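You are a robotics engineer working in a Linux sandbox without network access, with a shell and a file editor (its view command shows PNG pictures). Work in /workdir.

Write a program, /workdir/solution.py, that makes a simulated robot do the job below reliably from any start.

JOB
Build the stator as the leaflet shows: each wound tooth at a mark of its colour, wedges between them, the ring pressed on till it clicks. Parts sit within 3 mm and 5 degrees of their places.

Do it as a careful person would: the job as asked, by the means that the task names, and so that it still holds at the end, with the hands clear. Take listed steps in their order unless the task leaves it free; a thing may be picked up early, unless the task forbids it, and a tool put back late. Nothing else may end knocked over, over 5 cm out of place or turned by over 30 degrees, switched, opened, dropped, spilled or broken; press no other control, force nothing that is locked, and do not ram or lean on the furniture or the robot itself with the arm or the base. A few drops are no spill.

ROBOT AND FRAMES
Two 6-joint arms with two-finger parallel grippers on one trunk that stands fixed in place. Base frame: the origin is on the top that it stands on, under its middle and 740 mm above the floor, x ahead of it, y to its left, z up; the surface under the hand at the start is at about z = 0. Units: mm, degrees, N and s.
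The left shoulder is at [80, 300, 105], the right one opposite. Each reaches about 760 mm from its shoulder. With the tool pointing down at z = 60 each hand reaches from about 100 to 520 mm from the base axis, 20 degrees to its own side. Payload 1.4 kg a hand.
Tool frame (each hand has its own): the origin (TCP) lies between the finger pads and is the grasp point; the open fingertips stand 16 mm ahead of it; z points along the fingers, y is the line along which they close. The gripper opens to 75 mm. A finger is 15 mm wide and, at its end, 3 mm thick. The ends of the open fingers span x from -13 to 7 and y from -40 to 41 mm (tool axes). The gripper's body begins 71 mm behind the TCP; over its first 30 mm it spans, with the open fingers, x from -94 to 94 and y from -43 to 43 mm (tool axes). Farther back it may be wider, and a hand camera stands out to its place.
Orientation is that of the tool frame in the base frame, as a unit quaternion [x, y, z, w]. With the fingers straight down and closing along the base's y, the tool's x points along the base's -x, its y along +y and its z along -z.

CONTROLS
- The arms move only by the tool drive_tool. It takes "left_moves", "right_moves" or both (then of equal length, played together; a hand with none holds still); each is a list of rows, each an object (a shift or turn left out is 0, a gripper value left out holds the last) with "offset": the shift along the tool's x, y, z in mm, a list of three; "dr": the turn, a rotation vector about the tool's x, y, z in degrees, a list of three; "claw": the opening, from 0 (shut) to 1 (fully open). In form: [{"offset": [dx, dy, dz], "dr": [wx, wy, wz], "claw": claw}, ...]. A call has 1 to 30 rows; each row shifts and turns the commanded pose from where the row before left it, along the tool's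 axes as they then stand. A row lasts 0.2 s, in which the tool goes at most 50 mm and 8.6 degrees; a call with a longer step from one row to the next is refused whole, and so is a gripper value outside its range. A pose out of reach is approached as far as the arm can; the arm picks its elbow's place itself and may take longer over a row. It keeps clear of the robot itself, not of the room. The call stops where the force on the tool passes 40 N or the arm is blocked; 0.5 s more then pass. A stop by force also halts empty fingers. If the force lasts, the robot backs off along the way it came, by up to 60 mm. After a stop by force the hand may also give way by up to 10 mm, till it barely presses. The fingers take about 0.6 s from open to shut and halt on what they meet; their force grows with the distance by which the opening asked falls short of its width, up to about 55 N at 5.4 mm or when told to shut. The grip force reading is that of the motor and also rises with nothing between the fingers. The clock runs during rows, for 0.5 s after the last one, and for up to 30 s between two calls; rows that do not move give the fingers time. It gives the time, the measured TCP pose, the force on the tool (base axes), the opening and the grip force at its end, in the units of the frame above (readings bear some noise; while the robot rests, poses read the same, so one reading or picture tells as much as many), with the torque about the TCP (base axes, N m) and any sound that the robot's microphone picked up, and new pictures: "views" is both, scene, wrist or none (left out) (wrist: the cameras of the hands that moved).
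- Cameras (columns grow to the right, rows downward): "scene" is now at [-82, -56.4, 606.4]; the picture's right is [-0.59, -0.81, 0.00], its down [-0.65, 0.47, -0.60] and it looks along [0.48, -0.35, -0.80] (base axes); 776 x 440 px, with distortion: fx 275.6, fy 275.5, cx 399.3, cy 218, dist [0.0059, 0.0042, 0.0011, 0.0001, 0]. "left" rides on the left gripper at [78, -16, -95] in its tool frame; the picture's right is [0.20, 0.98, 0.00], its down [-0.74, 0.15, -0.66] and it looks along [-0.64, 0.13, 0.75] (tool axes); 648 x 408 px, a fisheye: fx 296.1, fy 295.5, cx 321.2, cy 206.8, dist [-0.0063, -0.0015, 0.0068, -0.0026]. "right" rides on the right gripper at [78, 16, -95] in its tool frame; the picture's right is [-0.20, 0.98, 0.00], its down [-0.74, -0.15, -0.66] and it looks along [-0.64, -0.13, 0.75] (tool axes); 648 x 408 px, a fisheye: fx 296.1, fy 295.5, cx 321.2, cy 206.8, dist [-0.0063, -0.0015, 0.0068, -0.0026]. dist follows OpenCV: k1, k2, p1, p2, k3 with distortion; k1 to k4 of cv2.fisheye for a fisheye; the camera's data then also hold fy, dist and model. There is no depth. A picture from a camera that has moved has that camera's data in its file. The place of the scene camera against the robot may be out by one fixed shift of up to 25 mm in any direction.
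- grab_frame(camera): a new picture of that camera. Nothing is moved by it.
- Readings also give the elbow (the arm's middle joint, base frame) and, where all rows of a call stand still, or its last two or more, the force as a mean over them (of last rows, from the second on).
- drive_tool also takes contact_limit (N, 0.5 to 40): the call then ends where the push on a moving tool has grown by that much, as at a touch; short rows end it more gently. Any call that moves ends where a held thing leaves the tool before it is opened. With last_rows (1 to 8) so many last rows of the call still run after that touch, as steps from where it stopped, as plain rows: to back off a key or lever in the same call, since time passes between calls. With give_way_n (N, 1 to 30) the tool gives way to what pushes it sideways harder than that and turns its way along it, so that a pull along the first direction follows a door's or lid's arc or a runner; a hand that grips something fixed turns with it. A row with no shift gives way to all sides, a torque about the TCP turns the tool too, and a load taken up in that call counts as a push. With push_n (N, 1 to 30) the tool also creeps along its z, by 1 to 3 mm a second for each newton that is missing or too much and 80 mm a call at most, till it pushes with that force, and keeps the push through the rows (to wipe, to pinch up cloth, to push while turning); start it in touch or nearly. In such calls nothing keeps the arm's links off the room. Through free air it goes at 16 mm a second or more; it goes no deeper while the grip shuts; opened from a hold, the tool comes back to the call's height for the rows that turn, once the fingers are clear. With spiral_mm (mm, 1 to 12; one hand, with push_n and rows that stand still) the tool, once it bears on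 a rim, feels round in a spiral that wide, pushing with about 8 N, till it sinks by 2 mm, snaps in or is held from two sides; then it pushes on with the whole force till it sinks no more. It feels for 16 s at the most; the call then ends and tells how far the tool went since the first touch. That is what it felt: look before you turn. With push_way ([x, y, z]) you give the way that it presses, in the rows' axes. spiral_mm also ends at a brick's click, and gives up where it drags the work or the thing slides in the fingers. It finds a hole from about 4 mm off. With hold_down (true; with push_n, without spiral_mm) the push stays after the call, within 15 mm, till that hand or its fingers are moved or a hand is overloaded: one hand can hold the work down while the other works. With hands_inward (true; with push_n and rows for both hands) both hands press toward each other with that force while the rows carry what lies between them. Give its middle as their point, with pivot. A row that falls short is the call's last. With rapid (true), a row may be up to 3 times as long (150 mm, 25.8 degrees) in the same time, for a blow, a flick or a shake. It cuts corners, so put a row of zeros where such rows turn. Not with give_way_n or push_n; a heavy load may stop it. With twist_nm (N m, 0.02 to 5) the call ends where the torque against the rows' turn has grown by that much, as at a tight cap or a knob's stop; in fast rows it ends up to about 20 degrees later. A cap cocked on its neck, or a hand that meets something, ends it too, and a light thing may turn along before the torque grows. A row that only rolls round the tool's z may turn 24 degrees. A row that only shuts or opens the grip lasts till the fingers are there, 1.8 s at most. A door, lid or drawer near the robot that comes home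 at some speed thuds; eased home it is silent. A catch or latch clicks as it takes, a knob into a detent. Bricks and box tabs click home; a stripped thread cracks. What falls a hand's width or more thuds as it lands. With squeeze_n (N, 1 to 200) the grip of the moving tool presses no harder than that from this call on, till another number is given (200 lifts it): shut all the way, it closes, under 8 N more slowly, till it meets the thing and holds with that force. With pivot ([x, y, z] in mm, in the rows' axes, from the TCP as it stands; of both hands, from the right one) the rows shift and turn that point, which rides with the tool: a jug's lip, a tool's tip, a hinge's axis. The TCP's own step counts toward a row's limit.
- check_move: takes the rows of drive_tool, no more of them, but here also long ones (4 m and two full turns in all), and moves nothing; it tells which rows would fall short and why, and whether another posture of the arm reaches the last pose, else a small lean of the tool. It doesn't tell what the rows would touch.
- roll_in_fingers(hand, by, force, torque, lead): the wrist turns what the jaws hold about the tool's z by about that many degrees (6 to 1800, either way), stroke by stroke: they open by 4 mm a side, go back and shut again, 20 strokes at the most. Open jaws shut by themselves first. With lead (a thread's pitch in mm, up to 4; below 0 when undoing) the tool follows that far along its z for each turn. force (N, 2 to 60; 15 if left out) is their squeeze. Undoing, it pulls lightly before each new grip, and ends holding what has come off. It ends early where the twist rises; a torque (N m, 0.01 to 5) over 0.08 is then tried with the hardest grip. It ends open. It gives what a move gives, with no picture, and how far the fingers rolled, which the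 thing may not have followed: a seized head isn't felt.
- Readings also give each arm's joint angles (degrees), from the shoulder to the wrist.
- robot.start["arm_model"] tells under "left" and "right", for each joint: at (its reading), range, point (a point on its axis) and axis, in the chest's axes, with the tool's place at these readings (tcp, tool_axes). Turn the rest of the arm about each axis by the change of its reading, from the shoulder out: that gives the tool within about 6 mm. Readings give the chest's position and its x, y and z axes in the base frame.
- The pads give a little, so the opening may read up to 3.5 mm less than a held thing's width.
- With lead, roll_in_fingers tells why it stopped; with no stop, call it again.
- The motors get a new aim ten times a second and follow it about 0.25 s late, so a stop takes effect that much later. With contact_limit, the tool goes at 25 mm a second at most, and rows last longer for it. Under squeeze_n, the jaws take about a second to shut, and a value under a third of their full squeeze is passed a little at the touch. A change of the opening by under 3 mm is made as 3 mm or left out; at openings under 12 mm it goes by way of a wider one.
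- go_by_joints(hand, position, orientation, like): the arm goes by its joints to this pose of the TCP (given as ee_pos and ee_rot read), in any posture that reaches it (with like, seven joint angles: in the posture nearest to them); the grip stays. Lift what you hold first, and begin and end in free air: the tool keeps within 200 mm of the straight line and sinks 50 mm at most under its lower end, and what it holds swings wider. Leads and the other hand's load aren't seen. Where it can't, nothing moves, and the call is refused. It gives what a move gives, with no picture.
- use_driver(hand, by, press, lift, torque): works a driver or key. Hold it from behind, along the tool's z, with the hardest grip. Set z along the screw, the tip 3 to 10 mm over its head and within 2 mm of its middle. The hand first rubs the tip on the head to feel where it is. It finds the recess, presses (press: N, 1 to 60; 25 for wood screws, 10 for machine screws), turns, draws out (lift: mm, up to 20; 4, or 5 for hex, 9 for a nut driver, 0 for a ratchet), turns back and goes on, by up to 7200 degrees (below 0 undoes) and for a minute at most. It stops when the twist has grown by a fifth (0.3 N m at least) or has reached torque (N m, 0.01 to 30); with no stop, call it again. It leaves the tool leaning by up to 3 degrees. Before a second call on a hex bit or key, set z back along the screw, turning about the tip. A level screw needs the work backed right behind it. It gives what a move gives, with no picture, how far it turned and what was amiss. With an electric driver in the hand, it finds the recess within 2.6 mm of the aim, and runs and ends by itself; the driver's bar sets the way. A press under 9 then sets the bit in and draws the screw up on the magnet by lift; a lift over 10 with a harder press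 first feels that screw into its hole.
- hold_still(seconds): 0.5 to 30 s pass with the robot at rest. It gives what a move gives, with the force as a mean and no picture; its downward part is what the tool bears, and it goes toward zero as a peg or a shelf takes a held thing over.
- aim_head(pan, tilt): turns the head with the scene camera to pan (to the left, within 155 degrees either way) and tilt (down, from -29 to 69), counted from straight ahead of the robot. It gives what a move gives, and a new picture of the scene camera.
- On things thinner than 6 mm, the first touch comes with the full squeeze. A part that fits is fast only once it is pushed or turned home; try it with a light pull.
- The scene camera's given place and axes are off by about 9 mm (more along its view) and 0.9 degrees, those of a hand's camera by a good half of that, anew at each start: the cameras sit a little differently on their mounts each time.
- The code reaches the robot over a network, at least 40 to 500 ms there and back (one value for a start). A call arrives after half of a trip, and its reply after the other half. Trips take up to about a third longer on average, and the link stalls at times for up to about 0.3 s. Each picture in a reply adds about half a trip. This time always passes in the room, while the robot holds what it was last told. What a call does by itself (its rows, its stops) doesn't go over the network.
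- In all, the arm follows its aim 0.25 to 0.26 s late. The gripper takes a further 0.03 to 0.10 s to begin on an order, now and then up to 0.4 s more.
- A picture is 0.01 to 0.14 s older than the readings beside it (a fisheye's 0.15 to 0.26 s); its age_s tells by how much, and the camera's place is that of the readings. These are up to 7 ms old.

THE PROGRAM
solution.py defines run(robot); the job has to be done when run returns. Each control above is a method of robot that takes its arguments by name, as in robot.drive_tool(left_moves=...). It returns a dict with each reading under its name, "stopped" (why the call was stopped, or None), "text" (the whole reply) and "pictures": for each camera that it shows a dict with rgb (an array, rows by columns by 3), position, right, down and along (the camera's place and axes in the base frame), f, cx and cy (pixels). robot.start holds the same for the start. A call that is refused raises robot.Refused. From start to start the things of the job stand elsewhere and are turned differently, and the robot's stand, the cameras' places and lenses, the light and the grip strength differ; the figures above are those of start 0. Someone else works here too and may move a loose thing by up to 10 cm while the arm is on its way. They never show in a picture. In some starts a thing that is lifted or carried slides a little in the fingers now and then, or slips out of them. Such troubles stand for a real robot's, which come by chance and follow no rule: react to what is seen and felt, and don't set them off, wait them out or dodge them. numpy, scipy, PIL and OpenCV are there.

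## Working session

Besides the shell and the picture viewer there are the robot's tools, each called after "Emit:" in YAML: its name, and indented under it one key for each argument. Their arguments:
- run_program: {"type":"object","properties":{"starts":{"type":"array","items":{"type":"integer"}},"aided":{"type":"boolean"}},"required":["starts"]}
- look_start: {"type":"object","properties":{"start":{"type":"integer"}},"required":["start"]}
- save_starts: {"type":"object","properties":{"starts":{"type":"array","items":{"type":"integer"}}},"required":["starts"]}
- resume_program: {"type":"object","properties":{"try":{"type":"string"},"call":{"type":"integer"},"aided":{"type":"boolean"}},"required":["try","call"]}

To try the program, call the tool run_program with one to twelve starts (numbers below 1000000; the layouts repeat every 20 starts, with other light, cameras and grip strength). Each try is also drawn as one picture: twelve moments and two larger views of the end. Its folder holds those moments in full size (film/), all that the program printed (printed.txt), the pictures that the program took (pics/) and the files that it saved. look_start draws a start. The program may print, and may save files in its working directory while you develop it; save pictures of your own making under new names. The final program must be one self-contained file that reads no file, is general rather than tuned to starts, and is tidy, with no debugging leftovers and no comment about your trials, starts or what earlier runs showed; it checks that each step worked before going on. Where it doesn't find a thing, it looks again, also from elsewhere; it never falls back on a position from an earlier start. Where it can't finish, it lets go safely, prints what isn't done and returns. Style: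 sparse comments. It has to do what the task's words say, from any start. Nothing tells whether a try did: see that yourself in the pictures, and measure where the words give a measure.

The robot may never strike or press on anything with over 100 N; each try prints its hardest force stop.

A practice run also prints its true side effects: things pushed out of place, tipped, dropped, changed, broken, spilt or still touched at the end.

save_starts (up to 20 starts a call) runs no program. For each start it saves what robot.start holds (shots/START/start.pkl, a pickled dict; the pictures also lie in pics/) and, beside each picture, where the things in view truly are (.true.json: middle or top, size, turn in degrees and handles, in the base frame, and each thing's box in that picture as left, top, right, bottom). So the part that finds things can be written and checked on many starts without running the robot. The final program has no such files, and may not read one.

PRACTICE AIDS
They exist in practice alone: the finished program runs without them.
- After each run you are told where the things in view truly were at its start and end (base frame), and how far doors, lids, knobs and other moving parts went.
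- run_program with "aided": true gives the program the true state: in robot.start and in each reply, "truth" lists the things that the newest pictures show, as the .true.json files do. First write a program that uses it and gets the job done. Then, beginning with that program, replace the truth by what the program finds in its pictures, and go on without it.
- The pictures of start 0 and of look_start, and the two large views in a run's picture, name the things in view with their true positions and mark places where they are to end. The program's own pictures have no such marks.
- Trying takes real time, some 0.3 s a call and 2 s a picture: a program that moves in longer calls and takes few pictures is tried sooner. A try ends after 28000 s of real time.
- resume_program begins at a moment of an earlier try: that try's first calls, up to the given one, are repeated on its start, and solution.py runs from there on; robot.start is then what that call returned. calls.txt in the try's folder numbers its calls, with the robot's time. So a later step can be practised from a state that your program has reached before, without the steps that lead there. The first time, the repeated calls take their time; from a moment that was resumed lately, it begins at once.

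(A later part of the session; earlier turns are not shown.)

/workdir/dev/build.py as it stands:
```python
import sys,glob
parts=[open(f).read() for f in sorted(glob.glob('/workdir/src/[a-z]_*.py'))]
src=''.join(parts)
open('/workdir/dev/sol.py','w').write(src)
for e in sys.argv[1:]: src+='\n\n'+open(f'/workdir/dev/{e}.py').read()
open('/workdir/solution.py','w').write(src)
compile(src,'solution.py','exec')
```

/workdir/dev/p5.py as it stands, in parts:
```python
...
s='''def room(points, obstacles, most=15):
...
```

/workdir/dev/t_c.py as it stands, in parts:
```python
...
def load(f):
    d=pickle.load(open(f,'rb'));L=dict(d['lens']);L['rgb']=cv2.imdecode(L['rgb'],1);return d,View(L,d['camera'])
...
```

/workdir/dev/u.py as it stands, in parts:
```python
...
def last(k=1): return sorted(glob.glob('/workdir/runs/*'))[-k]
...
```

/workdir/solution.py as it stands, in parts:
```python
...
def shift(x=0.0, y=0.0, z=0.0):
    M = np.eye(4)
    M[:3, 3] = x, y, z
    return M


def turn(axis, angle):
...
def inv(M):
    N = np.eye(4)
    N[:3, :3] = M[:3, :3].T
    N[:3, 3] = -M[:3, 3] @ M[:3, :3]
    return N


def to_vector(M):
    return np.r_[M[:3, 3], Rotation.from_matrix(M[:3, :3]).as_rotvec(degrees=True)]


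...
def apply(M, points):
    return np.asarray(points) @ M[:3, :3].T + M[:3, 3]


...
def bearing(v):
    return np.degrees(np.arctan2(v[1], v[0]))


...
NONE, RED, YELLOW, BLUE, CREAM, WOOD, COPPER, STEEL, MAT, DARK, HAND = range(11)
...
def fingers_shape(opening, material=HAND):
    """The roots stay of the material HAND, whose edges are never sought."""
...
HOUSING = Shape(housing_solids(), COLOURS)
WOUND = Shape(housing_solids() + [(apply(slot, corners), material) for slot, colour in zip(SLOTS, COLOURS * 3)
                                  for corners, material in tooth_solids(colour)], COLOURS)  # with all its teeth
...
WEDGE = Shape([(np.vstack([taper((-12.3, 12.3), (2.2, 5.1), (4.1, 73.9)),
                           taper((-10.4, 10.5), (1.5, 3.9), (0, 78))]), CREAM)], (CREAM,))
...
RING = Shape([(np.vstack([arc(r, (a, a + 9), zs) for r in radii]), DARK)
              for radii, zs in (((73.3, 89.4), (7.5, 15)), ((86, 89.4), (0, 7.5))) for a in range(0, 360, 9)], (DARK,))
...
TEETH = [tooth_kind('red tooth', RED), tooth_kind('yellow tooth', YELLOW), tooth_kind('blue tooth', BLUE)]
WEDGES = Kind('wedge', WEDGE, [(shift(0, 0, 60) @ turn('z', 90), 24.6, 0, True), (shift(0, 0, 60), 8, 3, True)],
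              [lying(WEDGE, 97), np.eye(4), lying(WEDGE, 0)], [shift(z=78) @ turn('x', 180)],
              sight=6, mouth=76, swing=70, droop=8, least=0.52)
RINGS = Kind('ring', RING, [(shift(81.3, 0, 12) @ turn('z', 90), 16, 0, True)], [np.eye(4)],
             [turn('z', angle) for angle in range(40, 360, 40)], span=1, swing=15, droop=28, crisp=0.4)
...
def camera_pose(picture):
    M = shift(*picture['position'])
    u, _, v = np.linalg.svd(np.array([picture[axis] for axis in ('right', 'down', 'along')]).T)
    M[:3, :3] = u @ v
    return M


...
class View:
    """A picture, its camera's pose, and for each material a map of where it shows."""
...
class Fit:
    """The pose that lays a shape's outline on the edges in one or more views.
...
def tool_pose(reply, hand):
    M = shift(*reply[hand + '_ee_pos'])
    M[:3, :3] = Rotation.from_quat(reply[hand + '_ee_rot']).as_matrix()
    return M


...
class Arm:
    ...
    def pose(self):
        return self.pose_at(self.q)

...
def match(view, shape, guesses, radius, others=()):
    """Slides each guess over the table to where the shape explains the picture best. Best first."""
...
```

```bash
cd /workdir; cat src/d_arm.py
```

```text
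# ---------------------------------------------------------------- arms

PLAY = np.array([0.27, 0.68, 0.5, 0.42, 0.42, 0.38])  # how far friction makes each joint trail its command
STIFFNESS = np.array([80, 80, 80, 10, 10, 10.0])  # N m per radian
PARKED = np.array([0, -25, 60, 83, 0, 0.0])
LOOKOUT = np.array([-12, 80, 84, 0.0])
CLEAR = 97  # nothing on the table stands higher
TIP = np.array([-2.5, 0, 16])  # between the fingertips
PALM = np.vstack([box(np.linspace(-94, 94, 19), np.linspace(-43, 43, 9), [-71]), box((-94, 94), (-43, 0, 43), (-86, -101))])


def tool_pose(reply, hand):
    M = shift(*reply[hand + '_ee_pos'])
    M[:3, :3] = Rotation.from_quat(reply[hand + '_ee_rot']).as_matrix()
    return M


def drawn_back(q, other):
    """A high posture with the yaw of q, its roll halfway to that of another."""
    return np.r_[q[0], PARKED[1:5], (q[5] + other[5]) / 2]


def still(count):
    return [{'offset': [0, 0, 0]} for _ in range(count)]


def finger_points(opening, between=False):
    """Points on the fingers, and perhaps midway between them, in the tool frame."""
    points = []
    for z in (16, 11, 5, -2, -11, -19, -27, -36, -45, -58):
        back, inner, outer = (np.interp(-z, (-16, 10.8, 45, 71), values)
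                              for values in ((-8.5, -31.8, -63.1, -87), (0, 0.7, 3.1, 5), (2.8, 7.7, 21.7, 24)))
        ys = [side * (opening / 2 + y) for side in (-1, 1) for y in (inner, outer)]
        points.append(box(np.linspace(back, 3.6, 5), ys + [0] * between, [z]))
    return np.vstack(points)


def hand_points(opening):
    return np.vstack([finger_points(opening, True), PALM])


class Arm:
    """Moves one hand in true coordinates: the joints' readings plus their estimated offsets."""

    def __init__(self, robot, hand):
        self.robot, self.hand, self.base = robot, hand, BASE[hand]
        self.offsets, self.lag = np.zeros(6), np.zeros(6)
        self.mount = inv(tool_pose(robot.start, hand)) @ camera_pose(robot.start['pictures'][hand])
        self.heard = ''
        self.read(robot.start)
        self.parked = self.aloft = False
        self.held = self.hold = None  # the part in the fingers, and its pose in the tool frame
        self.span, self.steepest, self.leaflet = 0, 87.4, None

    def read(self, reply):
        self.reply, self.q = reply, inverse(self.hand, tool_pose(reply, self.hand))
        self.width = reply[self.hand + '_width']
        self.heard += str(reply.get('heard') or '')

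    @property
    def pose(self):
        return self.pose_at(self.q)

    @property
    def clear(self):
        """The height at which the hand and its load travel."""
        return CLEAR + (self.held.kind.droop if self.held else 0)

    def pose_at(self, q):
        return forward(self.hand, q + self.offsets)

    def allows(self, q):
        return (LOWEST < q).all() and (q < HIGHEST).all() and q[3] < self.steepest - 60 / (q[2] - 13.8)

    def solve(self, M):
        """The joint readings that put the tool at M, or None."""
        q = inverse(self.hand, M) - self.offsets
        return q if self.allows(q) else None

    def leaning(self, M, most=45, pivot=None):
        """M, leant outward about the pivot as little as brings it in reach, or None."""
        if self.solve(M) is not None:
            return M
        wrist = (M @ inv(WRIST_TO_TOOL))[:3, 3] - self.base
        frame = shift(*(M[:3, 3] if pivot is None else pivot)) @ turn('z', bearing(wrist))
        outward = np.clip((230 - np.hypot(*wrist[:2])) / 20, 0, 3)  # near the base, leaning alone gains no height

        def leant(angle):
            return frame @ shift(outward * angle) @ turn('y', -angle) @ inv(frame) @ M

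        for angle in (*range(4, most, 4), most):
            if self.solve(leant(angle)) is not None:
                for step in (2, 1, 0.5, 0.25):
                    if angle > step and self.solve(leant(angle - step)) is not None:
                        angle -= step
                return leant(angle)
        return None

    def joints(self, M, pivot=None):
        roll = inverse(self.hand, M)[5] - self.offsets[5]
        excess = np.sign(roll) * np.clip(abs(roll) - HIGHEST[5] + 0.5, 0, 4)
        M = self.leaning(M @ turn('z', 1.5 * excess), pivot=pivot)
        if M is None:
            raise Trouble('a pose is out of reach')
        return self.solve(M)

    def bend(self, q, force):
        """How far the commands must lead the soft joints for the fingertips to press straight down."""
        levers = [apply(self.pose_at(q + axis), TIP)[2] - apply(self.pose_at(q), TIP)[2] for axis in np.eye(6)]
        return -np.degrees(force * np.degrees(levers) / 1000 / STIFFNESS)

    def lowest(self, M, load=None):
        """The lowest point of the fingers and their load, with the tool at M."""
        if load is None:
            load = apply(self.hold, self.held.kind.shape.corners) if self.held else np.zeros((0, 3))
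        points = apply(M, np.vstack([hand_points(self.width), load]))
        return points[points[:, 2].argmin()]

    def line(self, start, end, pivot=None):
        """Joint readings along a straight line; pivot is in the tool frame."""
        change = to_vector(inv(start) @ end)
        n = int(np.linalg.norm(change[:3]) / 20) + 1
        poses = [start @ from_vector(change * (k + 1) / n) for k in range(n)]
        return [self.joints(M, None if pivot is None else apply(M, pivot)) for M in poses]

    def climb(self, M, load=None):
        """The way up from M to where the hand clears everything, and away from the arm's own base."""
        low = self.lowest(M, load)
        path = self.line(M, shift(z=self.clear - low[2]) @ M, apply(inv(M), low)) if low[2] < self.clear - 8 else []
        top = self.pose_at(path[-1]) if path else M
        out = (top[:3, 3] - self.base) * [1, 1, 0]
        if np.linalg.norm(out) < 190:
            path.append(self.joints(shift(*unit(out) * 210 - out) @ top))
        return path

    def route(self, M):
        """Up, across and down to M."""
        down = [*self.climb(M)[::-1], self.joints(M)]
        if self.aloft:
            return [drawn_back(down[0], self.q), *down]
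        up = [self.q, *self.climb(self.pose)]
        return up[1:] + self.across(up[-1], down[0]) + down

    def across(self, start, end):
        """Stations between two postures that keep the arm off the leaflet and its load from dipping."""
        stations = []
        if abs(start[0] - end[0]) > 30:  # an arc would swing wide
            middle = self.pose_at((start + end) / 2)
            out = (self.pose_at(start)[:2, 3] + self.pose_at(end)[:2, 3]) / 2 - self.base[:2]
            middle[:2, 3] = self.base[:2] + unit(out) * max(np.linalg.norm(out), 240)
            stations = [] if self.leaning(middle) is None else [self.joints(middle)]
        legs = np.vstack([np.linspace(a, b, 6)[1:] for a, b in zip([start, *stations], [*stations, end])])[:-1]
        if min(map(self.leeway, legs)) < min(45, self.leeway(start) - 5, self.leeway(end) - 5):
            note('detour')
            return [drawn_back(start, end), drawn_back(end, start)]
        poses = [self.pose_at(q) for q in legs]
        lows = [self.lowest(M) for M in poses]
        if min(low[2] for low in lows) > self.clear - 10:
            return stations
        return [self.joints(shift(z=max(0, self.clear - low[2])) @ M, low) for M, low in zip(poses, lows)]

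    def leeway(self, q):
        return room(bulk(self.hand, q + self.offsets), [] if self.leaflet is None else [(LEAFLET, self.leaflet)], 60)

    def rows(self, path, speed=45, swing=8.3):
        """Rows along a path of joint readings, each led by the play of the joints that move."""
        rows, q, lag, way = [], self.q, self.lag, np.zeros(6)
        for goal in path:
            moving = np.abs(goal - q) > 0.03
            start, way = q + lag, np.where(moving, np.sign(goal - q), way)
            q, lag = goal, np.where(moving, PLAY * way, np.clip(lag, -PLAY, PLAY))
            for n in itertools.count(1):
                poses = [forward(self.hand, start + (q + lag - start) * k / n) for k in range(n + 1)]
                steps = np.array([to_vector(inv(A) @ B) for A, B in zip(poses, poses[1:])])
                if (np.linalg.norm(steps.reshape(n, 2, 3), axis=2) < [speed, swing]).all():
                    break
            rows += [{'offset': step[:3].tolist(), 'dr': step[3:].tolist()} for step in steps]
        return rows, q + lag, way

    def possible(self, path):
        """Whether the robot's own body leaves the path free."""
        reply = self.robot.check_move(**{self.hand + '_moves': self.rows(path, 250, 60)[0][:30]})
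        note('check', reply['text'][:150])
        return 'fall short' not in reply['text']

    def drive(self, rows, **options):
        try:
            self.read(self.robot.drive_tool(**{self.hand + '_moves': rows}, **options))
        except self.robot.Refused as refusal:
            raise Trouble(f'a move was refused: {refusal}') from refusal
        if self.held and self.width < self.span - 6:
            name, self.span = self.held.kind.name, self.width
            if self.width > 3 and 'left the tool' not in self.reply['text']:
                raise Trouble(f'the {name} has turned in the fingers')
            self.held = None
            raise Trouble(f'the {name} has slipped out')
        return not self.reply['stopped'] and 'out of reach' not in self.reply['text']

    def move(self, path, opening=None, speed=45, **options):
        self.parked = self.aloft = False
        for _ in range(3):
            rows, aim, way = self.rows(path, speed)
            if opening is not None:
                rows[0]['claw'] = opening / 75
            before = path[-2] if len(path) > 1 else self.q
            done = all(self.drive(rows[k:k + 30], **options) for k in range(0, len(rows), 30))
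            followed = way * (self.q - before) > 0.05
            free = np.where(followed, PLAY * way, np.clip(aim - self.q, -PLAY, PLAY))
            self.lag = (aim - self.q if self.bears() else free) * done
            if 'joint 4 at its end' not in self.reply['text']:
                break
            self.jump(np.minimum(self.q, HIGHEST - 1))  # the command has run ahead of the wrist
            self.steepest = max(self.steepest - 0.5, 85.4)
            path = path[np.linalg.norm(np.array(path) - self.q, axis=1).argmin():]
        return done

    def jump(self, q):
        """Goes to a posture whatever the last command was."""
        M, angles = forward(self.hand, q), self.reply[self.hand + '_joint angles']
        try:
            self.read(self.robot.go_by_joints(hand=self.hand, position=M[:3, 3].tolist(), like=angles,
                                              orientation=Rotation.from_matrix(M[:3, :3]).as_quat().tolist()))
            self.lag = q - self.q
        except self.robot.Refused:
            self.lag = np.zeros(6)
        note('jump', q, self.lag)

    def travel(self, M, opening=None):
        for _ in range(2):
            if self.move(self.route(M), opening):
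                return
        raise Trouble('the way is blocked')

    def slide(self, M, speed=25, pivot=None, **options):
        return self.move(self.line(self.pose, M, pivot), speed=speed, **options)

    def settle(self, M, point=(0, 0, 0), within=1.0, height=3.0):
        """Works against the joints' friction until a point of the tool is where it would be at M.

        Returns whether the tool hangs free."""
        for _ in range(6):
            miss, q = apply(M, point) - apply(self.pose, point), self.joints(M, apply(M, point))
            if self.bears():
                break
            if np.hypot(*miss[:2]) > 3 or abs(miss[2]) > height or twist(self.pose, self.pose_at(q)) > 1.2:
                done = self.move([np.where(np.abs(q - self.q) > 0.15, q, self.q)])
            elif np.hypot(*miss[:2]) > within:  # yaw and elbow stick least
                axes = np.eye(6)[[0, 2]]
                J = np.array([apply(self.pose_at(self.q + axis), point) - apply(self.pose, point) for axis in axes])
                done = self.move([self.q + 0.8 * np.linalg.solve(J[:, :2].T, miss[:2]) @ axes])
            else:
                break
            if not done:
                break
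        note('settled', _, apply(self.pose, point) - apply(M, point), self.reply[self.hand + '_ft_force'])
        return not self.bears()

    def bears(self):
        """Whether the tool presses down or sideways by more than the joints' friction accounts for."""
        x, y, z = self.reply[self.hand + '_ft_force']
        return max(z, np.hypot(x, y) - 4) > 6 + 1000 / np.linalg.norm(self.pose[:2, 3] - self.base[:2])

    def touch_down(self, M, ground, speed):
        """Goes down past M till the fingertips touch; returns how much higher than reckoned the ground lies."""
        self.slide(M, speed)
        press([self], [self.joints(shift(z=ground - self.lowest(M)[2] - 4) @ M)], 4)
        height = self.lowest(self.pose)[2] - ground
        note('table', height, self.reply[self.hand + '_ft_force'])
        if height > 9:
            raise Trouble('a finger has landed on something')
        return height

    def rise(self):
        for _ in range(3):
            try:
                path = self.climb(self.pose)
            except Trouble:  # a joint is at its end
                path = [np.clip(self.q - (0, 6, 0, 0, 0, 0), LOWEST + 3, HIGHEST - 3)]
            if path:
                self.move(path)

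    def withdraw(self, q):
        """Goes to a high posture, drawing back before it turns."""
        for attempt in range(3):
            if not self.aloft:
                self.rise()
            if attempt == 2:
                self.jump(drawn_back(self.q, self.q))
            self.aloft = self.move([q] if self.aloft else [drawn_back(self.q, q), q])
            if self.aloft:
                return
        raise Trouble(f'the {self.hand} arm cannot withdraw')

    def park(self):
        if not self.parked:
            self.withdraw(PARKED)
            self.parked = True

    def grip(self, opening, force=200):
        self.drive([{'offset': [0, 0, 0], 'claw': min(1.0, opening / 75)}], squeeze_n=force)

    def look(self):
        picture = self.robot.grab_frame(camera=self.hand)['pictures'][self.hand]
        return View(picture, self.pose @ self.mount, [(fingers_shape(self.width), inv(self.mount))])

    def learn_mount(self):
        """Finds the fingers in the hand's own pictures."""
        sights = []
        for opening in (15, 41, 75):
            self.grip(opening)
            picture = self.robot.grab_frame(camera=self.hand)['pictures'][self.hand]
            sights.append((View(picture, np.eye(4)), fingers_shape(self.width, DARK)))
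        guesses = [inv(self.mount) @ shift(*d) for d in ((0, 0, 0), (7, 0, -7), (-7, 0, 7), (0, 7, 0), (0, -7, 0))]
        fit = max((Fit(sights, guess, (5, 5, 5, 0.4, 0.4, 0.4), reaches=(16, 12, 8, 5, 3, 2)) for guess in guesses),
                  key=lambda each: each.score)
        note('mount', fit.score, to_vector(self.mount @ fit.pose))
        if fit.score > 0.4:
            self.mount = inv(fit.pose)
        return fit.score > 0.4


def press(arms, postures, force):
    """Presses down with the fingertips, which bear on the work in these postures."""
    plans = [arm.rows([q + arm.bend(q, force)], 6, 2) for arm, q in zip(arms, postures)]
    count = max(len(plan[0]) for plan in plans) + 2
    moves = {arm.hand + '_moves': (plan[0] + still(count))[:count] for arm, plan in zip(arms, plans)}
    reply = arms[0].robot.drive_tool(**moves)
    for arm, plan in zip(arms, plans):
        arm.read(reply)
        arm.lag = np.zeros(6) if reply['stopped'] else plan[1] - arm.q
    return reply


class Frame:
    """A running estimate of both arms' joint offsets and of the housing's place."""

    def __init__(self, arms, housing):
        self.arms = arms
        self.state = np.r_[np.zeros(12), housing[:2, 3], bearing(housing[:, 0])]
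        self.covariance = np.diag(np.square([1.5] * 12 + [15, 15, 1.5]))

    def housing(self, state=None):
        x, y, yaw = (self.state if state is None else state)[12:]
        return shift(x, y) @ turn('z', yaw)

    def learn(self, arm, view, fit):
        seen, first = arm.mount @ inv(view.camera) @ fit.pose, 6 * self.arms.index(arm)

        def error(state):
            return to_vector(inv(self.housing(state)) @ forward(arm.hand, arm.q + state[first:first + 6]) @ seen)

        miss = error(self.state)
        J = np.stack([error(self.state + d / 100) - miss for d in np.eye(15)], 1) * 100
        noise = 9 * np.linalg.inv(fit.information) + np.diag(np.square([1.5] * 3 + [0.3] * 3))
        gain = self.covariance @ J.T @ np.linalg.inv(J @ self.covariance @ J.T + noise)
        self.state = self.state - gain @ miss
        self.covariance = self.covariance - gain @ J @ self.covariance
        for k, each in enumerate(self.arms):
            each.offsets = self.state[6 * k:6 * k + 6]
```

```bash
cd /workdir; cat dev/t_ref.py; cat runs/060_start1005/pics/701_right.json | head -c 900; grep -n "def find_housing" -A28 src/e_find.py; grep -n "^class Frame" -A50 src/*.py | cut -d- -f3-
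```

```text
from t_c import *
import time
SEATS=[[turn('z',40*k)@shift(58.2,0,8) for k in range(f,9,3)] for f in range(3)]+[[turn('z',20+40*k)@shift(57.2,0,8) for k in range(9)],[shift(z=55.5)]]
KINDS=TEETH+[WEDGES,RINGS]
def shape_of(zs):
    sol=[]
    for k in range(9):
        M=turn('z',40*k)@shift(58.2,0,8);c=COLOURS[k%3]
        def flange(xs, half): return np.vstack([rounded(x, half, (0, 68), 3.8, 3.8) for x in xs])
        sol+=[(apply(M,flange((-14.5,-12.6),13.35)),c),(apply(M,flange((7.5,9.5),18.2)),c),(apply(M,box((-12.6,7.5),(-7,7),(60,68))),c)]
    return Shape(sol,COLOURS)
CAPS=shape_of(0);print(len(CAPS.points))
for f in sorted(glob.glob('/workdir/runs/057_start*/v*_confirm.pkl'))[::int(sys.argv[1])]:
    d,v=load(f)
    if not d['filled'][4][0]: continue
    H0=d['housing'];st=[(k.shape,H0@p) for k,ps in zip(KINDS,SEATS) for p in ps]
    t0=time.time();H=Fit([(v,HOUSING)],H0,(5,5,5,.7,.7,.7),st);t1=time.time()
    R=Fit([(v,RING)],H0@SEATS[4][0],(4,4,3,1,1,.1),[(HOUSING,H0)]+st[:-1]);t2=time.time()
    T=Fit([(v,CAPS)],H0,(5,5,5,.7,.7,.7),[(HOUSING,H0)]+st);t3=time.time()
    print(f[-25:-12],'H %.2f/%d'%(H.score,H.count),'R %.2f'%R.score,to_vector(inv(H0@SEATS[4][0])@R.pose)[:3].round(1),'T %.2f/%d'%(T.score,T.count),to_vector(inv(H0@shift(z=80))@T.pose@shift(z=80)).round(1),'%.1f %.1f %.1f'%(t1-t0,t2-t1,t3-t2))
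{"position": [354.8, -90.2, 231.6], "right": [0.961, 0.2728, 0.0454], "down": [0.1766, -0.7321, 0.658], "along": [0.2126, -0.6243, -0.7517], "f": 296.1, "cx": 321.2, "cy": 206.8, "fy": 295.5, "dist": [-0.0063, -0.0015, 0.0068, -0.0026], "model": "fisheye", "age_s": 0.182}82:def find_housing(view, others=()):
83-    """By the pattern of its coloured marks."""
84-    layers = []
85-    for radius, z in ((82, RIM), (94, 8.8)):
86-        maps = [cv2.dilate(view.overhead(GROUND, z, view.maps[colour]), np.ones((3, 3))) for colour in COLOURS]
87-        layers.append((radius, [np.pad(2 * blur(m, 3) - blur(m, 14) * 2, 40) for m in maps]))
88-    best = -np.inf, None
89-    for yaw in range(0, 120, 3):
90-        score = np.zeros(GROUND.shape[:2], np.float32)
91-        for (radius, maps), k in itertools.product(layers, range(9)):
92-            i, j = np.round(40 + arc(radius / CELL, [yaw + 40 * k], [0])[0, :2]).astype(int)
93-            score += maps[k % 3][i:i + score.shape[0], j:j + score.shape[1]]
94-        if score.max() > best[0]:
95-            best = score.max(), shift(*GROUND[np.unravel_index(score.argmax(), score.shape)]) @ turn('z', yaw)
96-    return Fit([(view, HOUSING)], best[1], (20, 20, 20, 3, 3, 5), others, (10, 6, 4, 3, 2))
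97-
98-
99-def find_mat(view):
100-    """The part of the ground that the mat covers, as a mask."""
101-    seen = cv2.morphologyEx(np.uint8(view.overhead(GROUND, 0, view.maps[MAT]) > 0.5), cv2.MORPH_OPEN, np.ones((7, 7)))
102-    _, labels, sizes, _ = cv2.connectedComponentsWithStats(seen)
103-    large = seen * (sizes[:, cv2.CC_STAT_AREA] > 2500)[labels]
104-    if not large.any():
105-        raise Trouble('the mat is not in sight')
106-    hull = cv2.fillConvexPoly(np.zeros(seen.shape, np.uint8), cv2.convexHull(cv2.findNonZero(large)), 1)
107-    return (cv2.erode(hull, np.ones((15, 15))) > 0) & (GROUND[..., 0] > 0)
108-
109-
110-def find_leaflet(view, mat):
src/d_arm.py:336:class Frame:
    """A running estimate of both arms' joint offsets and of the housing's place."""

    def __init__(self, arms, housing):
        self.arms = arms
        self.state = np.r_[np.zeros(12), housing[:2, 3], bearing(housing[:, 0])]
        self.covariance = np.diag(np.square([1.5] * 12 + [15, 15, 1.5]))

    def housing(self, state=None):
        x, y, yaw = (self.state if state is None else state)[12:]
        return shift(x, y) @ turn('z', yaw)

    def learn(self, arm, view, fit):
        seen, first = arm.mount @ inv(view.camera) @ fit.pose, 6 * self.arms.index(arm)

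        def error(state):
            return to_vector(inv(self.housing(state)) @ forward(arm.hand, arm.q + state[first:first + 6]) @ seen)

        miss = error(self.state)
        J = np.stack([error(self.state + d / 100) - miss for d in np.eye(15)], 1) * 100
        noise = 9 * np.linalg.inv(fit.information) + np.diag(np.square([1.5] * 3 + [0.3] * 3))
        gain = self.covariance @ J.T @ np.linalg.inv(J @ self.covariance @ J.T + noise)
        self.state = self.state - gain @ miss
        self.covariance = self.covariance - gain @ J @ self.covariance
        for k, each in enumerate(self.arms):
            each.offsets = self.state[6 * k:6 * k + 6]
```

```bash
cd /workdir; cat dev/t_c.py; ls runs/058_start300/ | grep confirm.pkl | tail -30 | tr '\n' ' '; grep -a confirm runs/058_start300/log.txt | tail -20 | cut -c1-140
```

```text
import sys,pickle,glob,re
sys.path.insert(0,'/workdir/dev')
from sol import *
def load(f):
    d=pickle.load(open(f,'rb'));L=dict(d['lens']);L['rgb']=cv2.imdecode(L['rgb'],1);return d,View(L,d['camera'])
if __name__=='__main__':
  rows=[]
  for R in sorted(glob.glob('/workdir/runs/05[0467]_start*')):
    f=R+'/v001_survey.pkl'
    try: d,v=load(f)
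    except Exception: continue
    m=re.search(r'survey .*rack \[(\S+) (\S+)\]',open(R+'/log.txt',errors='ignore').readline() if 0 else [l for l in open(R+'/log.txt',errors='ignore') if ' survey ' in l][0])
    mat=np.median(v.rgb[v.maps[MAT]>.5],0)
    if not m: print(R[-12:],'no rack',mat);continue
    c=np.array([float(m[1]),float(m[2])]);P=GROUND[disc(c,50)];px=sample(v.rgb,v.pixels(np.c_[P,np.full(len(P),27.7)])[None])[0]
    lg=np.log(px+6);a=lg[:,0]-lg[:,1];ok=px.max(1)>np.percentile(px.max(1),50)
    wood=np.median(px[ok&(a>np.percentile(a[ok],60))],0);top=np.median(px[px[:,2]>np.percentile(px[:,2],96)],0)
    uv=v.pixels(np.c_[P,np.full(len(P),27.7)])[None];rows.append((mat[1],R[-12:],mat,wood,top,sample(v.maps[WOOD],uv).mean(),sample(v.maps[CREAM],uv).mean()))
  rows.sort(key=lambda r:r[0])
  for r in rows[:3]+rows[3:-10:4]+rows[-10:]: print(r[1],*[x.astype(int) for x in r[2:5]],'wood %.2f cream %.2f'%r[5:])
  d,v=load('/workdir/runs/057_start288/v097_survey.pkl');print('lying',sample(v.rgb,v.pixels(np.array([[[145,141,7.]]]))))
v047_confirm.pkl v051_confirm.pkl v052_confirm.pkl v056_confirm.pkl v060_confirm.pkl v064_confirm.pkl v068_confirm.pkl v072_confirm.pkl v073_confirm.pkl v074_confirm.pkl v075_confirm.pkl v079_confirm.pkl v080_confirm.pkl v081_confirm.pkl v082_confirm.pkl v083_confirm.pkl v084_confirm.pkl v085_confirm.pkl v086_confirm.pkl v087_confirm.pkl v088_confirm.pkl v095_confirm.pkl v096_confirm.pkl v097_confirm.pkl v098_confirm.pkl v099_confirm.pkl v100_confirm.pkl v101_confirm.pkl v102_confirm.pkl v103_confirm.pkl #480 s75 760s confirm 0.93 100 100 at [0.6 0.3 0.0 -0.0 -0.0 -0.4]
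#500 s79 786s confirm 0.91 60 60 at [0.6 0.5 -0.0 -0.1 0.0 0.1]
#502 s80 789s confirm 0.85 99 99 at [0.2 -0.1 -0.0 -0.0 -0.0 -0.3] TRUE r 0.2 z 47.0 dyaw 1 tilt 0
#504 s81 793s confirm 0.93 84 84 at [0.1 0.4 0.0 -0.0 0.0 -0.3] TRUE r 0.0 z 47.0 dyaw 1 tilt 0
#506 s82 796s confirm 0.90 98 98 at [0.9 -0.9 -0.0 0.0 0.0 0.1] TRUE r 1.2 z 47.0 dyaw 1 tilt 0
#508 s83 799s confirm 0.88 100 100 at [0.1 0.1 -0.0 0.0 -0.0 -0.3] TRUE r 0.7 z 47.0 dyaw 0 tilt 0
#510 s84 802s confirm 0.94 94 94 at [-1.1 -0.3 -0.0 0.0 -0.0 -0.2] TRUE r -1.3 z 47.0 dyaw 0 tilt 0
#512 s85 804s confirm 0.87 94 94 at [0.8 0.1 -0.0 -0.0 0.0 -0.1] TRUE r 0.6 z 47.0 dyaw 0 tilt 0
#514 s86 808s confirm 0.90 83 83 at [-0.2 -0.6 0.0 0.0 -0.0 0.5] TRUE r -0.1 z 47.0 dyaw 1 tilt 0
#516 s87 811s confirm 0.94 96 96 at [0.7 0.2 -0.0 -0.0 0.0 0.2]
#518 s88 816s confirm 0.87 100 100 at [0.4 0.6 -0.0 -0.0 -0.0 -0.6]
#547 s95 865s confirm 0.74 99 99 at [0.7 0.6 -0.0 -0.0 0.0 0.3] TRUE r 0.4 z 47.0 dyaw 1 tilt 0
#549 s96 871s confirm 0.78 91 91 at [-0.1 -0.1 0.0 0.0 0.0 0.4] TRUE r -0.2 z 47.0 dyaw 1 tilt 0
#551 s97 881s confirm 0.80 100 100 at [0.7 0.5 -0.0 -0.0 0.0 -0.2]
#553 s98 893s confirm 0.76 90 90 at [-0.0 0.1 0.0 -0.0 0.0 0.2] TRUE r 0.1 z 47.0 dyaw 1 tilt 0
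#555 s99 902s confirm 0.77 100 100 at [0.0 -0.2 -0.0 0.0 0.0 -0.2] TRUE r 0.4 z 47.0 dyaw 1 tilt 0
#557 s100 908s confirm 0.78 97 97 at [0.9 -0.9 0.0 0.0 0.0 0.2] TRUE r 1.4 z 47.0 dyaw 1 tilt 0
#559 s101 917s confirm 0.79 96 96 at [-1.2 -0.1 -0.0 0.0 -0.0 0.4] TRUE r -1.2 z 47.0 dyaw 1 tilt 0
#561 s102 924s confirm 0.77 100 100 at [0.1 0.2 -0.0 -0.0 -0.0 -0.4] TRUE r 0.7 z 47.0 dyaw 1 tilt 0
#563 s103 931s confirm 0.84 100 100 at [0.6 0.4 -0.0 -0.0 -0.0 0.0]
```

```bash
cd /workdir; python dev/build.py >/dev/null; cp /tmp/solution_060.py solution.py; cat > dev/t_mv.py <<'E'
from t_c import *
import time,json
np.set_printoptions(precision=1,suppress=True,linewidth=200)
st0=pickle.load(open(sorted(glob.glob('/workdir/shots/*/start.pkl'))[0],'rb'))
MOUNTS={h:inv(tool_pose(st0,h))@camera_pose(st0['pictures'][h]) for h in('left','right')}
SEATS=[[turn('z',40*k)@shift(58.2,0,8) for k in range(f,9,3)] for f in range(3)]+[[turn('z',20+40*k)@shift(57.2,0,8) for k in range(9)],[shift(z=55.5)]]
KINDS=TEETH+[WEDGES,RINGS]
def block(v,widths=(60,)):
    best=None
    for h,M in MOUNTS.items():
      for w in widths:
        f=Fit([(View(v.lens,np.eye(4)),fingers_shape(w,DARK))],inv(M),(5,5,5,.4,.4,.4),reaches=(16,12,8,5,3,2))
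        if best is None or f.score>best[0]: best=f.score,f.pose,w
    v.blockers=[(fingers_shape(best[2]),best[1])];return best[0]
def bodies(ring,skip=None):
    return [(HOUSING,np.eye(4))]+[(k.shape,p) for k,ps in zip(KINDS[:4+ring],SEATS) for p in ps if p is not skip]
def describe(e):
    return np.r_[apply(e,(0,0,39))-(0,0,39),to_vector(e)[3:]]
if __name__=='__main__':
    P='/workdir/runs/060_start1005/pics/'
    for ring,ids in((0,(642,644,646,648,650,652,654,656,660,662)),(1,(697,699,701,703,705,707,709,714,717,719))):
        V=[]
        for n in ids:
            L=json.load(open(P+'%d_right.json'%n));L['rgb']=cv2.imread(P+'%d_right.png'%n)[:,:,::-1]
            v=View(L,camera_pose(L));s=block(v)
            H=shift(434,-145)@turn('z',bearing(np.array([491-434,-161+145])))
            if V: H=H0
            sh=WOUND
            g=match(v,WOUND,[H],25,[])[0][1] if not V else H
            f=Fit([(v,sh)],g,(10,10,10,2,2,2),[(s_,g@M) for s_,M in bodies(ring) if s_ in(WEDGE,RING)],(16,10,6,4,3,2))
            f=Fit([(v,sh)],f.pose,(10,10,10,2,2,2),[(s_,f.pose@M) for s_,M in bodies(ring) if s_ in(WEDGE,RING)],(6,4,3,2))
            H0=f.pose;print(n,'%.2f %.2f'%(s,f.score),to_vector(f.pose))
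            v.camera=inv(f.pose)@v.camera
            if f.score>.5: V.append(v)
        pickle.dump([(v.lens,v.camera,v.blockers[0][1]) for v in V],open('/tmp/v1005_%d.pkl'%ring,'wb'))
        for k,seat in enumerate(SEATS[3]):
            t0=time.time();f=Fit([(v,WEDGE) for v in V],seat,(4,1.5,4,2,5,3),bodies(ring,seat),(8,5,3,2))
            print(k,'%.2f'%f.score,describe(inv(seat)@f.pose),'%.1f'%(time.time()-t0))
E
cd dev; OMP_NUM_THREADS=1 python t_mv.py
```

```text
642 0.65 0.75 [ 438.9 -129.4    9.8    1.    -2.1  -13.1]
644 0.81 0.79 [ 431.9 -133.7    8.3    1.5   -1.2  -12.5]
646 0.69 0.73 [ 433.1 -133.2    7.7    0.6   -1.9  -13. ]
648 0.74 0.78 [ 432.  -130.3    6.8    1.5   -1.2  -12.6]
650 0.80 0.73 [ 431.2 -137.6    6.3    0.6   -1.8  -12.6]
652 0.86 0.76 [ 436.6 -141.7    6.2    1.4   -2.2  -12.7]
654 0.77 0.72 [ 441.3 -131.1    6.8    1.6   -2.8  -12.8]
656 0.79 0.76 [ 435.  -128.5    6.9    1.6   -1.8  -12.5]
660 0.82 0.17 [ 437.7 -117.5  -17.2    4.3   -1.9  -12.1]
662 0.72 0.64 [ 432.2 -130.9    7.4    1.5   -1.3  -12.8]
0 0.87 [ 1.1 -0.9  0.  -0.  -0.7  1.5] 0.2
1 0.87 [-4.2  0.1  1.1  0.   6.  -1. ] 0.2
2 0.75 [ 0.9  0.7  4.9 -0.2 -0.8 -0.1] 0.2
3 0.87 [ 0.8 -0.3 -0.2 -0.4 -0.   0.7] 0.2
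4 0.89 [ 0.3 -0.6 -0.1 -0.1  0.4  2.1] 0.2
5 0.87 [-0.8  0.2  0.  -0.1  0.5 -0.4] 0.2
6 0.90 [-1.4 -0.3 -0.   0.   0.5  0.1] 0.2
7 0.89 [ 1.5  0.1 -0.   0.4 -0.3  0.8] 0.2
8 0.86 [ 0.5 -0.2  0.   0.  -0.1  1.5] 0.2
697 0.76 0.75 [ 432.3 -133.1    7.     1.4   -1.   -13.1]
699 0.81 0.79 [ 433.1 -133.6    8.6    1.6   -1.3  -12.6]
701 0.64 0.73 [ 439.3 -129.7   10.     0.9   -2.   -13.2]
703 0.62 0.71 [ 432.7 -132.6    7.8    1.1   -1.7  -12.8]
705 0.83 0.74 [ 429.1 -137.1    6.6    0.7   -1.4  -12.3]
707 0.80 0.75 [ 431.8 -140.7    6.     1.1   -1.9  -12.4]
709 0.80 0.78 [ 437.  -142.2    6.5    1.4   -2.2  -12.8]
714 0.81 0.69 [ 434.7 -129.1    7.2    1.3   -1.7  -12.5]
717 0.75 0.74 [ 432.2 -130.5    7.6    1.5   -1.1  -12.8]
719 0.79 0.69 [ 440.7 -131.7    6.4    1.3   -2.9  -12.6]
0 0.95 [ 1.  -0.7  0.  -0.1 -0.7  1.3] 0.3
1 0.90 [-4.1  0.3  1.2 -0.1  5.6 -1.1] 0.4
2 0.87 [ 1.   1.   5.3 -0.7 -1.   0.4] 0.3
3 0.87 [ 0.9 -0.2 -0.2 -0.5  0.1  0.4] 0.4
4 0.87 [ 0.4 -0.7 -0.1 -0.3  0.4  2.2] 0.3
5 0.86 [-0.8  0.3 -0.1  0.3  0.4 -0.3] 0.3
6 0.94 [-1.2 -0.3 -0.2  0.  -0.  -0.2] 0.3
7 0.92 [ 1.2  0.2 -0.2  0.3  0.1  1. ] 0.3
8 0.93 [ 0.6 -0.2  0.1 -0.1 -0.7  1.3] 0.3
```

```bash
cd /workdir/dev; cat > t_mv1.py <<'E'
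from t_mv import *
out=[]
for R in sorted(glob.glob('/workdir/runs/05[468]_start*'))[int(sys.argv[1])::2]:
    groups=[];last=None
    for f in sorted(glob.glob(R+'/v*_confirm.pkl')):
        d=pickle.load(open(f,'rb'));T=d['truth']
        if not all(d['filled'][3]) or not T: continue
        W={tuple(t['centre']) for t in T if 'wedge' in t['name']};n=int(f.split('/')[-1][1:4])
        same=last is not None and n==last[0]+1 and d['filled'][4]==last[2] and len(W&last[1])>=6
        if not same: groups.append([])
        groups[-1].append(f);last=n,W,d['filled'][4]
    for g in groups:
        if len(g)<7: continue
        V=[];mt=None
        for f in g:
            d,v=load(f);ring=int(d['filled'][4][0]);s=block(v)
            if s<.45: continue
            H=d['housing'];f1=Fit([(v,WOUND)],H,(5,5,5,.7,.7,.7),[(s_,H@M) for s_,M in bodies(ring) if s_ in(WEDGE,RING)],(5,3,2))
            f2=Fit([(v,HOUSING)],H,(5,5,5,.7,.7,.7),[(s_,H@M) for s_,M in bodies(ring)[1:]],(5,3,2))
            L=dict(v.lens);L['rgb']=cv2.imencode('.png',L['rgb'])[1]
            V.append(dict(lens=L,cam=v.camera,W=f1.pose,H=f2.pose,sW=f1.score,sH=f2.score,fing=v.blockers[0][1],seat=d['seat']))
        out.append(dict(run=R[-12:],ring=ring,V=V,truth=d['truth'],housing=H));print(R[-12:],ring,len(g),len(V),flush=True)
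pickle.dump(out,open('/tmp/mv%s.pkl'%sys.argv[1],'wb'))
E
export OMP_NUM_THREADS=1; (timeout 560 python t_mv1.py 0 > /tmp/o0 2>&1 &  timeout 560 python t_mv1.py 1 > /tmp/o1 2>&1; wait); cat /tmp/o0 /tmp/o1 | tr '\n' ';'; ls -la /tmp/mv?.pkl
```

```text
054_start220 0 10 9;054_start225 0 10 9;054_start228 0 11 9;054_start232 0 10 9;054_start235 0 15 11;054_start238 0 13 9;056_start229 0 10 9;056_start261 0 15 12;056_start264 0 12 10;056_start269 0 10 9;056_start271 0 11 8;056_start273 0 10 8;058_start300 0 10 9;058_start300 1 9 9;058_start302 0 10 9;058_start302 1 9 9;058_start304 0 16 13;058_start304 1 9 9;058_start309 0 7 5;058_start309 1 9 8;058_start314 0 12 9;058_start314 1 7 6;058_start317 0 17 12;058_start317 1 9 9;054_start223 0 11 9;054_start227 0 10 9;054_start229 0 11 9;054_start234 0 8 7;054_start237 0 7 6;054_start237 0 10 8;054_start239 0 11 10;056_start232 0 11 9;056_start262 0 10 9;056_start266 0 10 9;056_start270 0 10 9;056_start276 0 10 9;058_start301 0 17 11;058_start301 1 11 4;058_start301 1 10 9;058_start303 0 10 9;058_start303 1 9 9;058_start310 0 10 9;058_start310 1 9 9;058_start316 0 14 11;058_start316 1 9 9;058_start318 0 10 9;058_start318 1 9 9;-rw-r--r-- 1 agent agent 89668432 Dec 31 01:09 /tmp/mv0.pkl
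-rw-r--r-- 1 agent agent 81700562 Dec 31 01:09 /tmp/mv1.pkl
```

```bash
cd /workdir/dev; cat > t_mv2.py <<'E'
from t_mv import *
G=pickle.load(open('/tmp/mv0.pkl','rb'))+pickle.load(open('/tmp/mv1.pkl','rb'))
rng=np.random.default_rng(0);ref=sys.argv[1];SP=eval(sys.argv[2]);R={}
for g in G:
    T=g['truth'];te=np.array([x['centre'] for x in T if 'tooth' in x['name']])
    if len(te)<9 or len(g['V'])<6: continue
    c=te[:,:2].mean(0);y0=bearing(g['housing'][:,0]);V=[]
    for d in g['V']:
        L=dict(d['lens']);L['rgb']=cv2.imdecode(L['rgb'],1);r='W' if g['ring'] else ref
        if d['s'+r]>.5: V.append(View(L,inv(d[r])@d['cam'],[(fingers_shape(60),d['fing'])]));V[-1].seat=d['seat']
    az=np.array([bearing(v.camera[:3,3]) for v in V])
    for t in T:
        if 'wedge' not in t['name']: continue
        d=np.array(t['centre'][:2])-c;k=int(round((bearing(d)-y0-20)/40))%9;seat=SEATS[3][k]
        true=np.array([np.linalg.norm(d)-57.2,t['centre'][2]-47,t['tilt']%90])
        own=[v for v in V if np.allclose(v.seat,seat)][:1]
        for n in (1,2,3,4,9):
            S=list(own) if n<3 else [V[rng.integers(len(V))]]
            if not S: continue
            while len(S)<min(n,len(V)): S.append(max(V,key=lambda v:min(np.linalg.norm(v.camera[:3,3]-s.camera[:3,3]) for s in S)))
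            f=Fit([(v,WEDGE) for v in S],seat,SP,bodies(g['ring'],seat),(8,5,3,2));e=describe(inv(seat)@f.pose)
            R.setdefault((n,g['ring']),[]).append([e[0]-true[0],e[2]-true[1],np.hypot(e[3],e[4])-true[2],e[1],e[5],f.score])
            if n==4 and (abs(e[0]-true[0])>1.3 or abs(e[2]-true[1])>1.3 or np.hypot(e[3],e[4])>2.5 or true[1]>1): print(g['run'],g['ring'],k,'%.2f'%f.score,e,true)
for k in sorted(R):
    A=np.array(R[k]);print(k,len(A),'mean',A.mean(0).round(2).tolist(),'sd',A.std(0).round(2).tolist(),'max',np.abs(A).max(0)[:5].round(1).tolist(),'minscore %.2f'%A[:,5].min())
E
export OMP_NUM_THREADS=1; (timeout 560 python t_mv2.py W "(4,1.5,4,2,5,3)" > /tmp/o0 2>&1 &  timeout 560 python t_mv2.py H "(4,1.5,4,2,5,3)" > /tmp/o1 2>&1; wait); cat /tmp/o0; echo; cat /tmp/o1
```

```text
054_start225 0 0 0.69 [-0.9  0.3 -0.1 -0.6  2.5 -1.1] [0.6 0.  0. ]
058_start317 0 7 0.75 [-1.8 -0.8  0.2  0.1  0.1  0.6] [-0.2  0.   0. ]
054_start234 0 5 0.94 [-0.6 -0.1  3.5  0.2 -1.1  0.8] [-0.4  4.   1. ]
054_start239 0 0 0.95 [ 0.3 -0.5 -0.  -0.2 -2.4  0.9] [-1.1  0.   0. ]
(1, 0) 230 mean [-0.26, 0.03, 0.46, 0.0, 0.06, 0.96] sd [0.5, 0.54, 0.25, 0.33, 0.62, 0.06] max [4.4, 1.5, 1.2, 1.1, 2.0] minscore 0.35
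(1, 1) 74 mean [-0.19, -0.03, 0.47, 0.02, 0.13, 0.97] sd [0.39, 0.56, 0.25, 0.34, 0.57, 0.04] max [1.0, 1.8, 1.1, 0.9, 1.8] minscore 0.83
(2, 0) 230 mean [-0.24, -0.14, 0.44, -0.02, 0.06, 0.89] sd [0.41, 0.34, 0.25, 0.32, 0.76, 0.07] max [1.5, 1.7, 1.6, 0.9, 3.1] minscore 0.60
(2, 1) 74 mean [-0.2, -0.19, 0.47, -0.02, 0.15, 0.92] sd [0.37, 0.32, 0.33, 0.31, 0.7, 0.05] max [1.0, 1.0, 2.6, 0.8, 2.0] minscore 0.81
(3, 0) 238 mean [-0.28, -0.11, 0.55, -0.02, 0.02, 0.86] sd [0.46, 0.23, 0.4, 0.37, 0.87, 0.07] max [2.0, 0.9, 2.4, 1.0, 2.9] minscore 0.62
(3, 1) 77 mean [-0.13, -0.21, 0.59, -0.02, 0.15, 0.88] sd [0.47, 0.25, 0.39, 0.35, 0.8, 0.07] max [1.2, 0.8, 2.2, 1.1, 2.1] minscore 0.62
(4, 0) 238 mean [-0.23, -0.1, 0.54, -0.03, -0.0, 0.87] sd [0.44, 0.2, 0.35, 0.36, 0.88, 0.06] max [1.6, 0.7, 2.5, 1.2, 3.2] minscore 0.56
(4, 1) 77 mean [-0.16, -0.22, 0.55, -0.03, 0.16, 0.87] sd [0.44, 0.22, 0.37, 0.35, 0.8, 0.05] max [1.1, 0.7, 2.0, 0.9, 2.2] minscore 0.71
(9, 0) 238 mean [-0.2, -0.11, 0.52, -0.04, 0.01, 0.86] sd [0.48, 0.19, 0.46, 0.42, 0.84, 0.06] max [3.6, 0.9, 5.8, 1.2, 3.3] minscore 0.54
(9, 1) 77 mean [-0.12, -0.21, 0.54, -0.03, 0.18, 0.88] sd [0.37, 0.18, 0.36, 0.41, 0.79, 0.04] max [0.9, 0.6, 1.8, 1.3, 2.4] minscore 0.78

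054_start225 0 0 0.75 [-0.7  0.4  0.1 -1.   2.1 -0.7] [0.6 0.  0. ]
058_start314 0 1 0.86 [ 0.4  0.3 -0.3  0.2  1.1 -0.3] [1.7 0.  0. ]
058_start317 0 7 0.78 [-1.8 -0.7  0.2 -0.3  0.1  0.7] [-0.2  0.   0. ]
054_start234 0 5 0.93 [-0.7 -0.3  3.5  0.2 -1.   0.9] [-0.4  4.   1. ]
058_start301 0 1 0.88 [ 1.8 -1.2 -0.1 -1.  -2.3  1.3] [-0.  0.  0.]
(1, 0) 230 mean [-0.26, 0.04, 0.47, -0.02, 0.04, 0.96] sd [0.51, 0.55, 0.25, 0.34, 0.61, 0.07] max [4.4, 2.2, 1.4, 1.0, 2.0] minscore 0.33
(1, 1) 74 mean [-0.19, -0.03, 0.47, 0.02, 0.13, 0.97] sd [0.39, 0.56, 0.25, 0.34, 0.57, 0.04] max [1.0, 1.8, 1.1, 0.9, 1.8] minscore 0.83
(2, 0) 230 mean [-0.23, -0.08, 0.46, -0.03, 0.04, 0.89] sd [0.41, 0.31, 0.24, 0.36, 0.76, 0.07] max [1.5, 1.1, 1.2, 0.8, 3.0] minscore 0.61
(2, 1) 74 mean [-0.2, -0.19, 0.47, -0.02, 0.15, 0.92] sd [0.37, 0.32, 0.33, 0.31, 0.7, 0.05] max [1.0, 1.0, 2.6, 0.8, 2.0] minscore 0.81
(3, 0) 238 mean [-0.26, -0.06, 0.55, -0.01, -0.02, 0.86] sd [0.48, 0.22, 0.37, 0.41, 0.86, 0.07] max [2.0, 0.7, 2.4, 1.0, 2.8] minscore 0.58
(3, 1) 77 mean [-0.13, -0.21, 0.59, -0.02, 0.15, 0.88] sd [0.47, 0.25, 0.39, 0.35, 0.8, 0.07] max [1.2, 0.8, 2.2, 1.1, 2.1] minscore 0.62
(4, 0) 238 mean [-0.21, -0.05, 0.54, -0.03, -0.03, 0.87] sd [0.46, 0.19, 0.36, 0.43, 0.85, 0.06] max [1.8, 0.7, 2.5, 1.3, 3.2] minscore 0.57
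(4, 1) 77 mean [-0.16, -0.22, 0.55, -0.03, 0.16, 0.87] sd [0.44, 0.22, 0.37, 0.35, 0.8, 0.05] max [1.1, 0.7, 2.0, 0.9, 2.2] minscore 0.71
(9, 0) 238 mean [-0.18, -0.05, 0.5, -0.04, -0.01, 0.86] sd [0.51, 0.18, 0.49, 0.47, 0.83, 0.06] max [4.0, 0.7, 6.1, 1.4, 3.2] minscore 0.50
(9, 1) 77 mean [-0.12, -0.21, 0.54, -0.03, 0.18, 0.88] sd [0.37, 0.18, 0.36, 0.41, 0.79, 0.04] max [0.9, 0.6, 1.8, 1.3, 2.4] minscore 0.78
```

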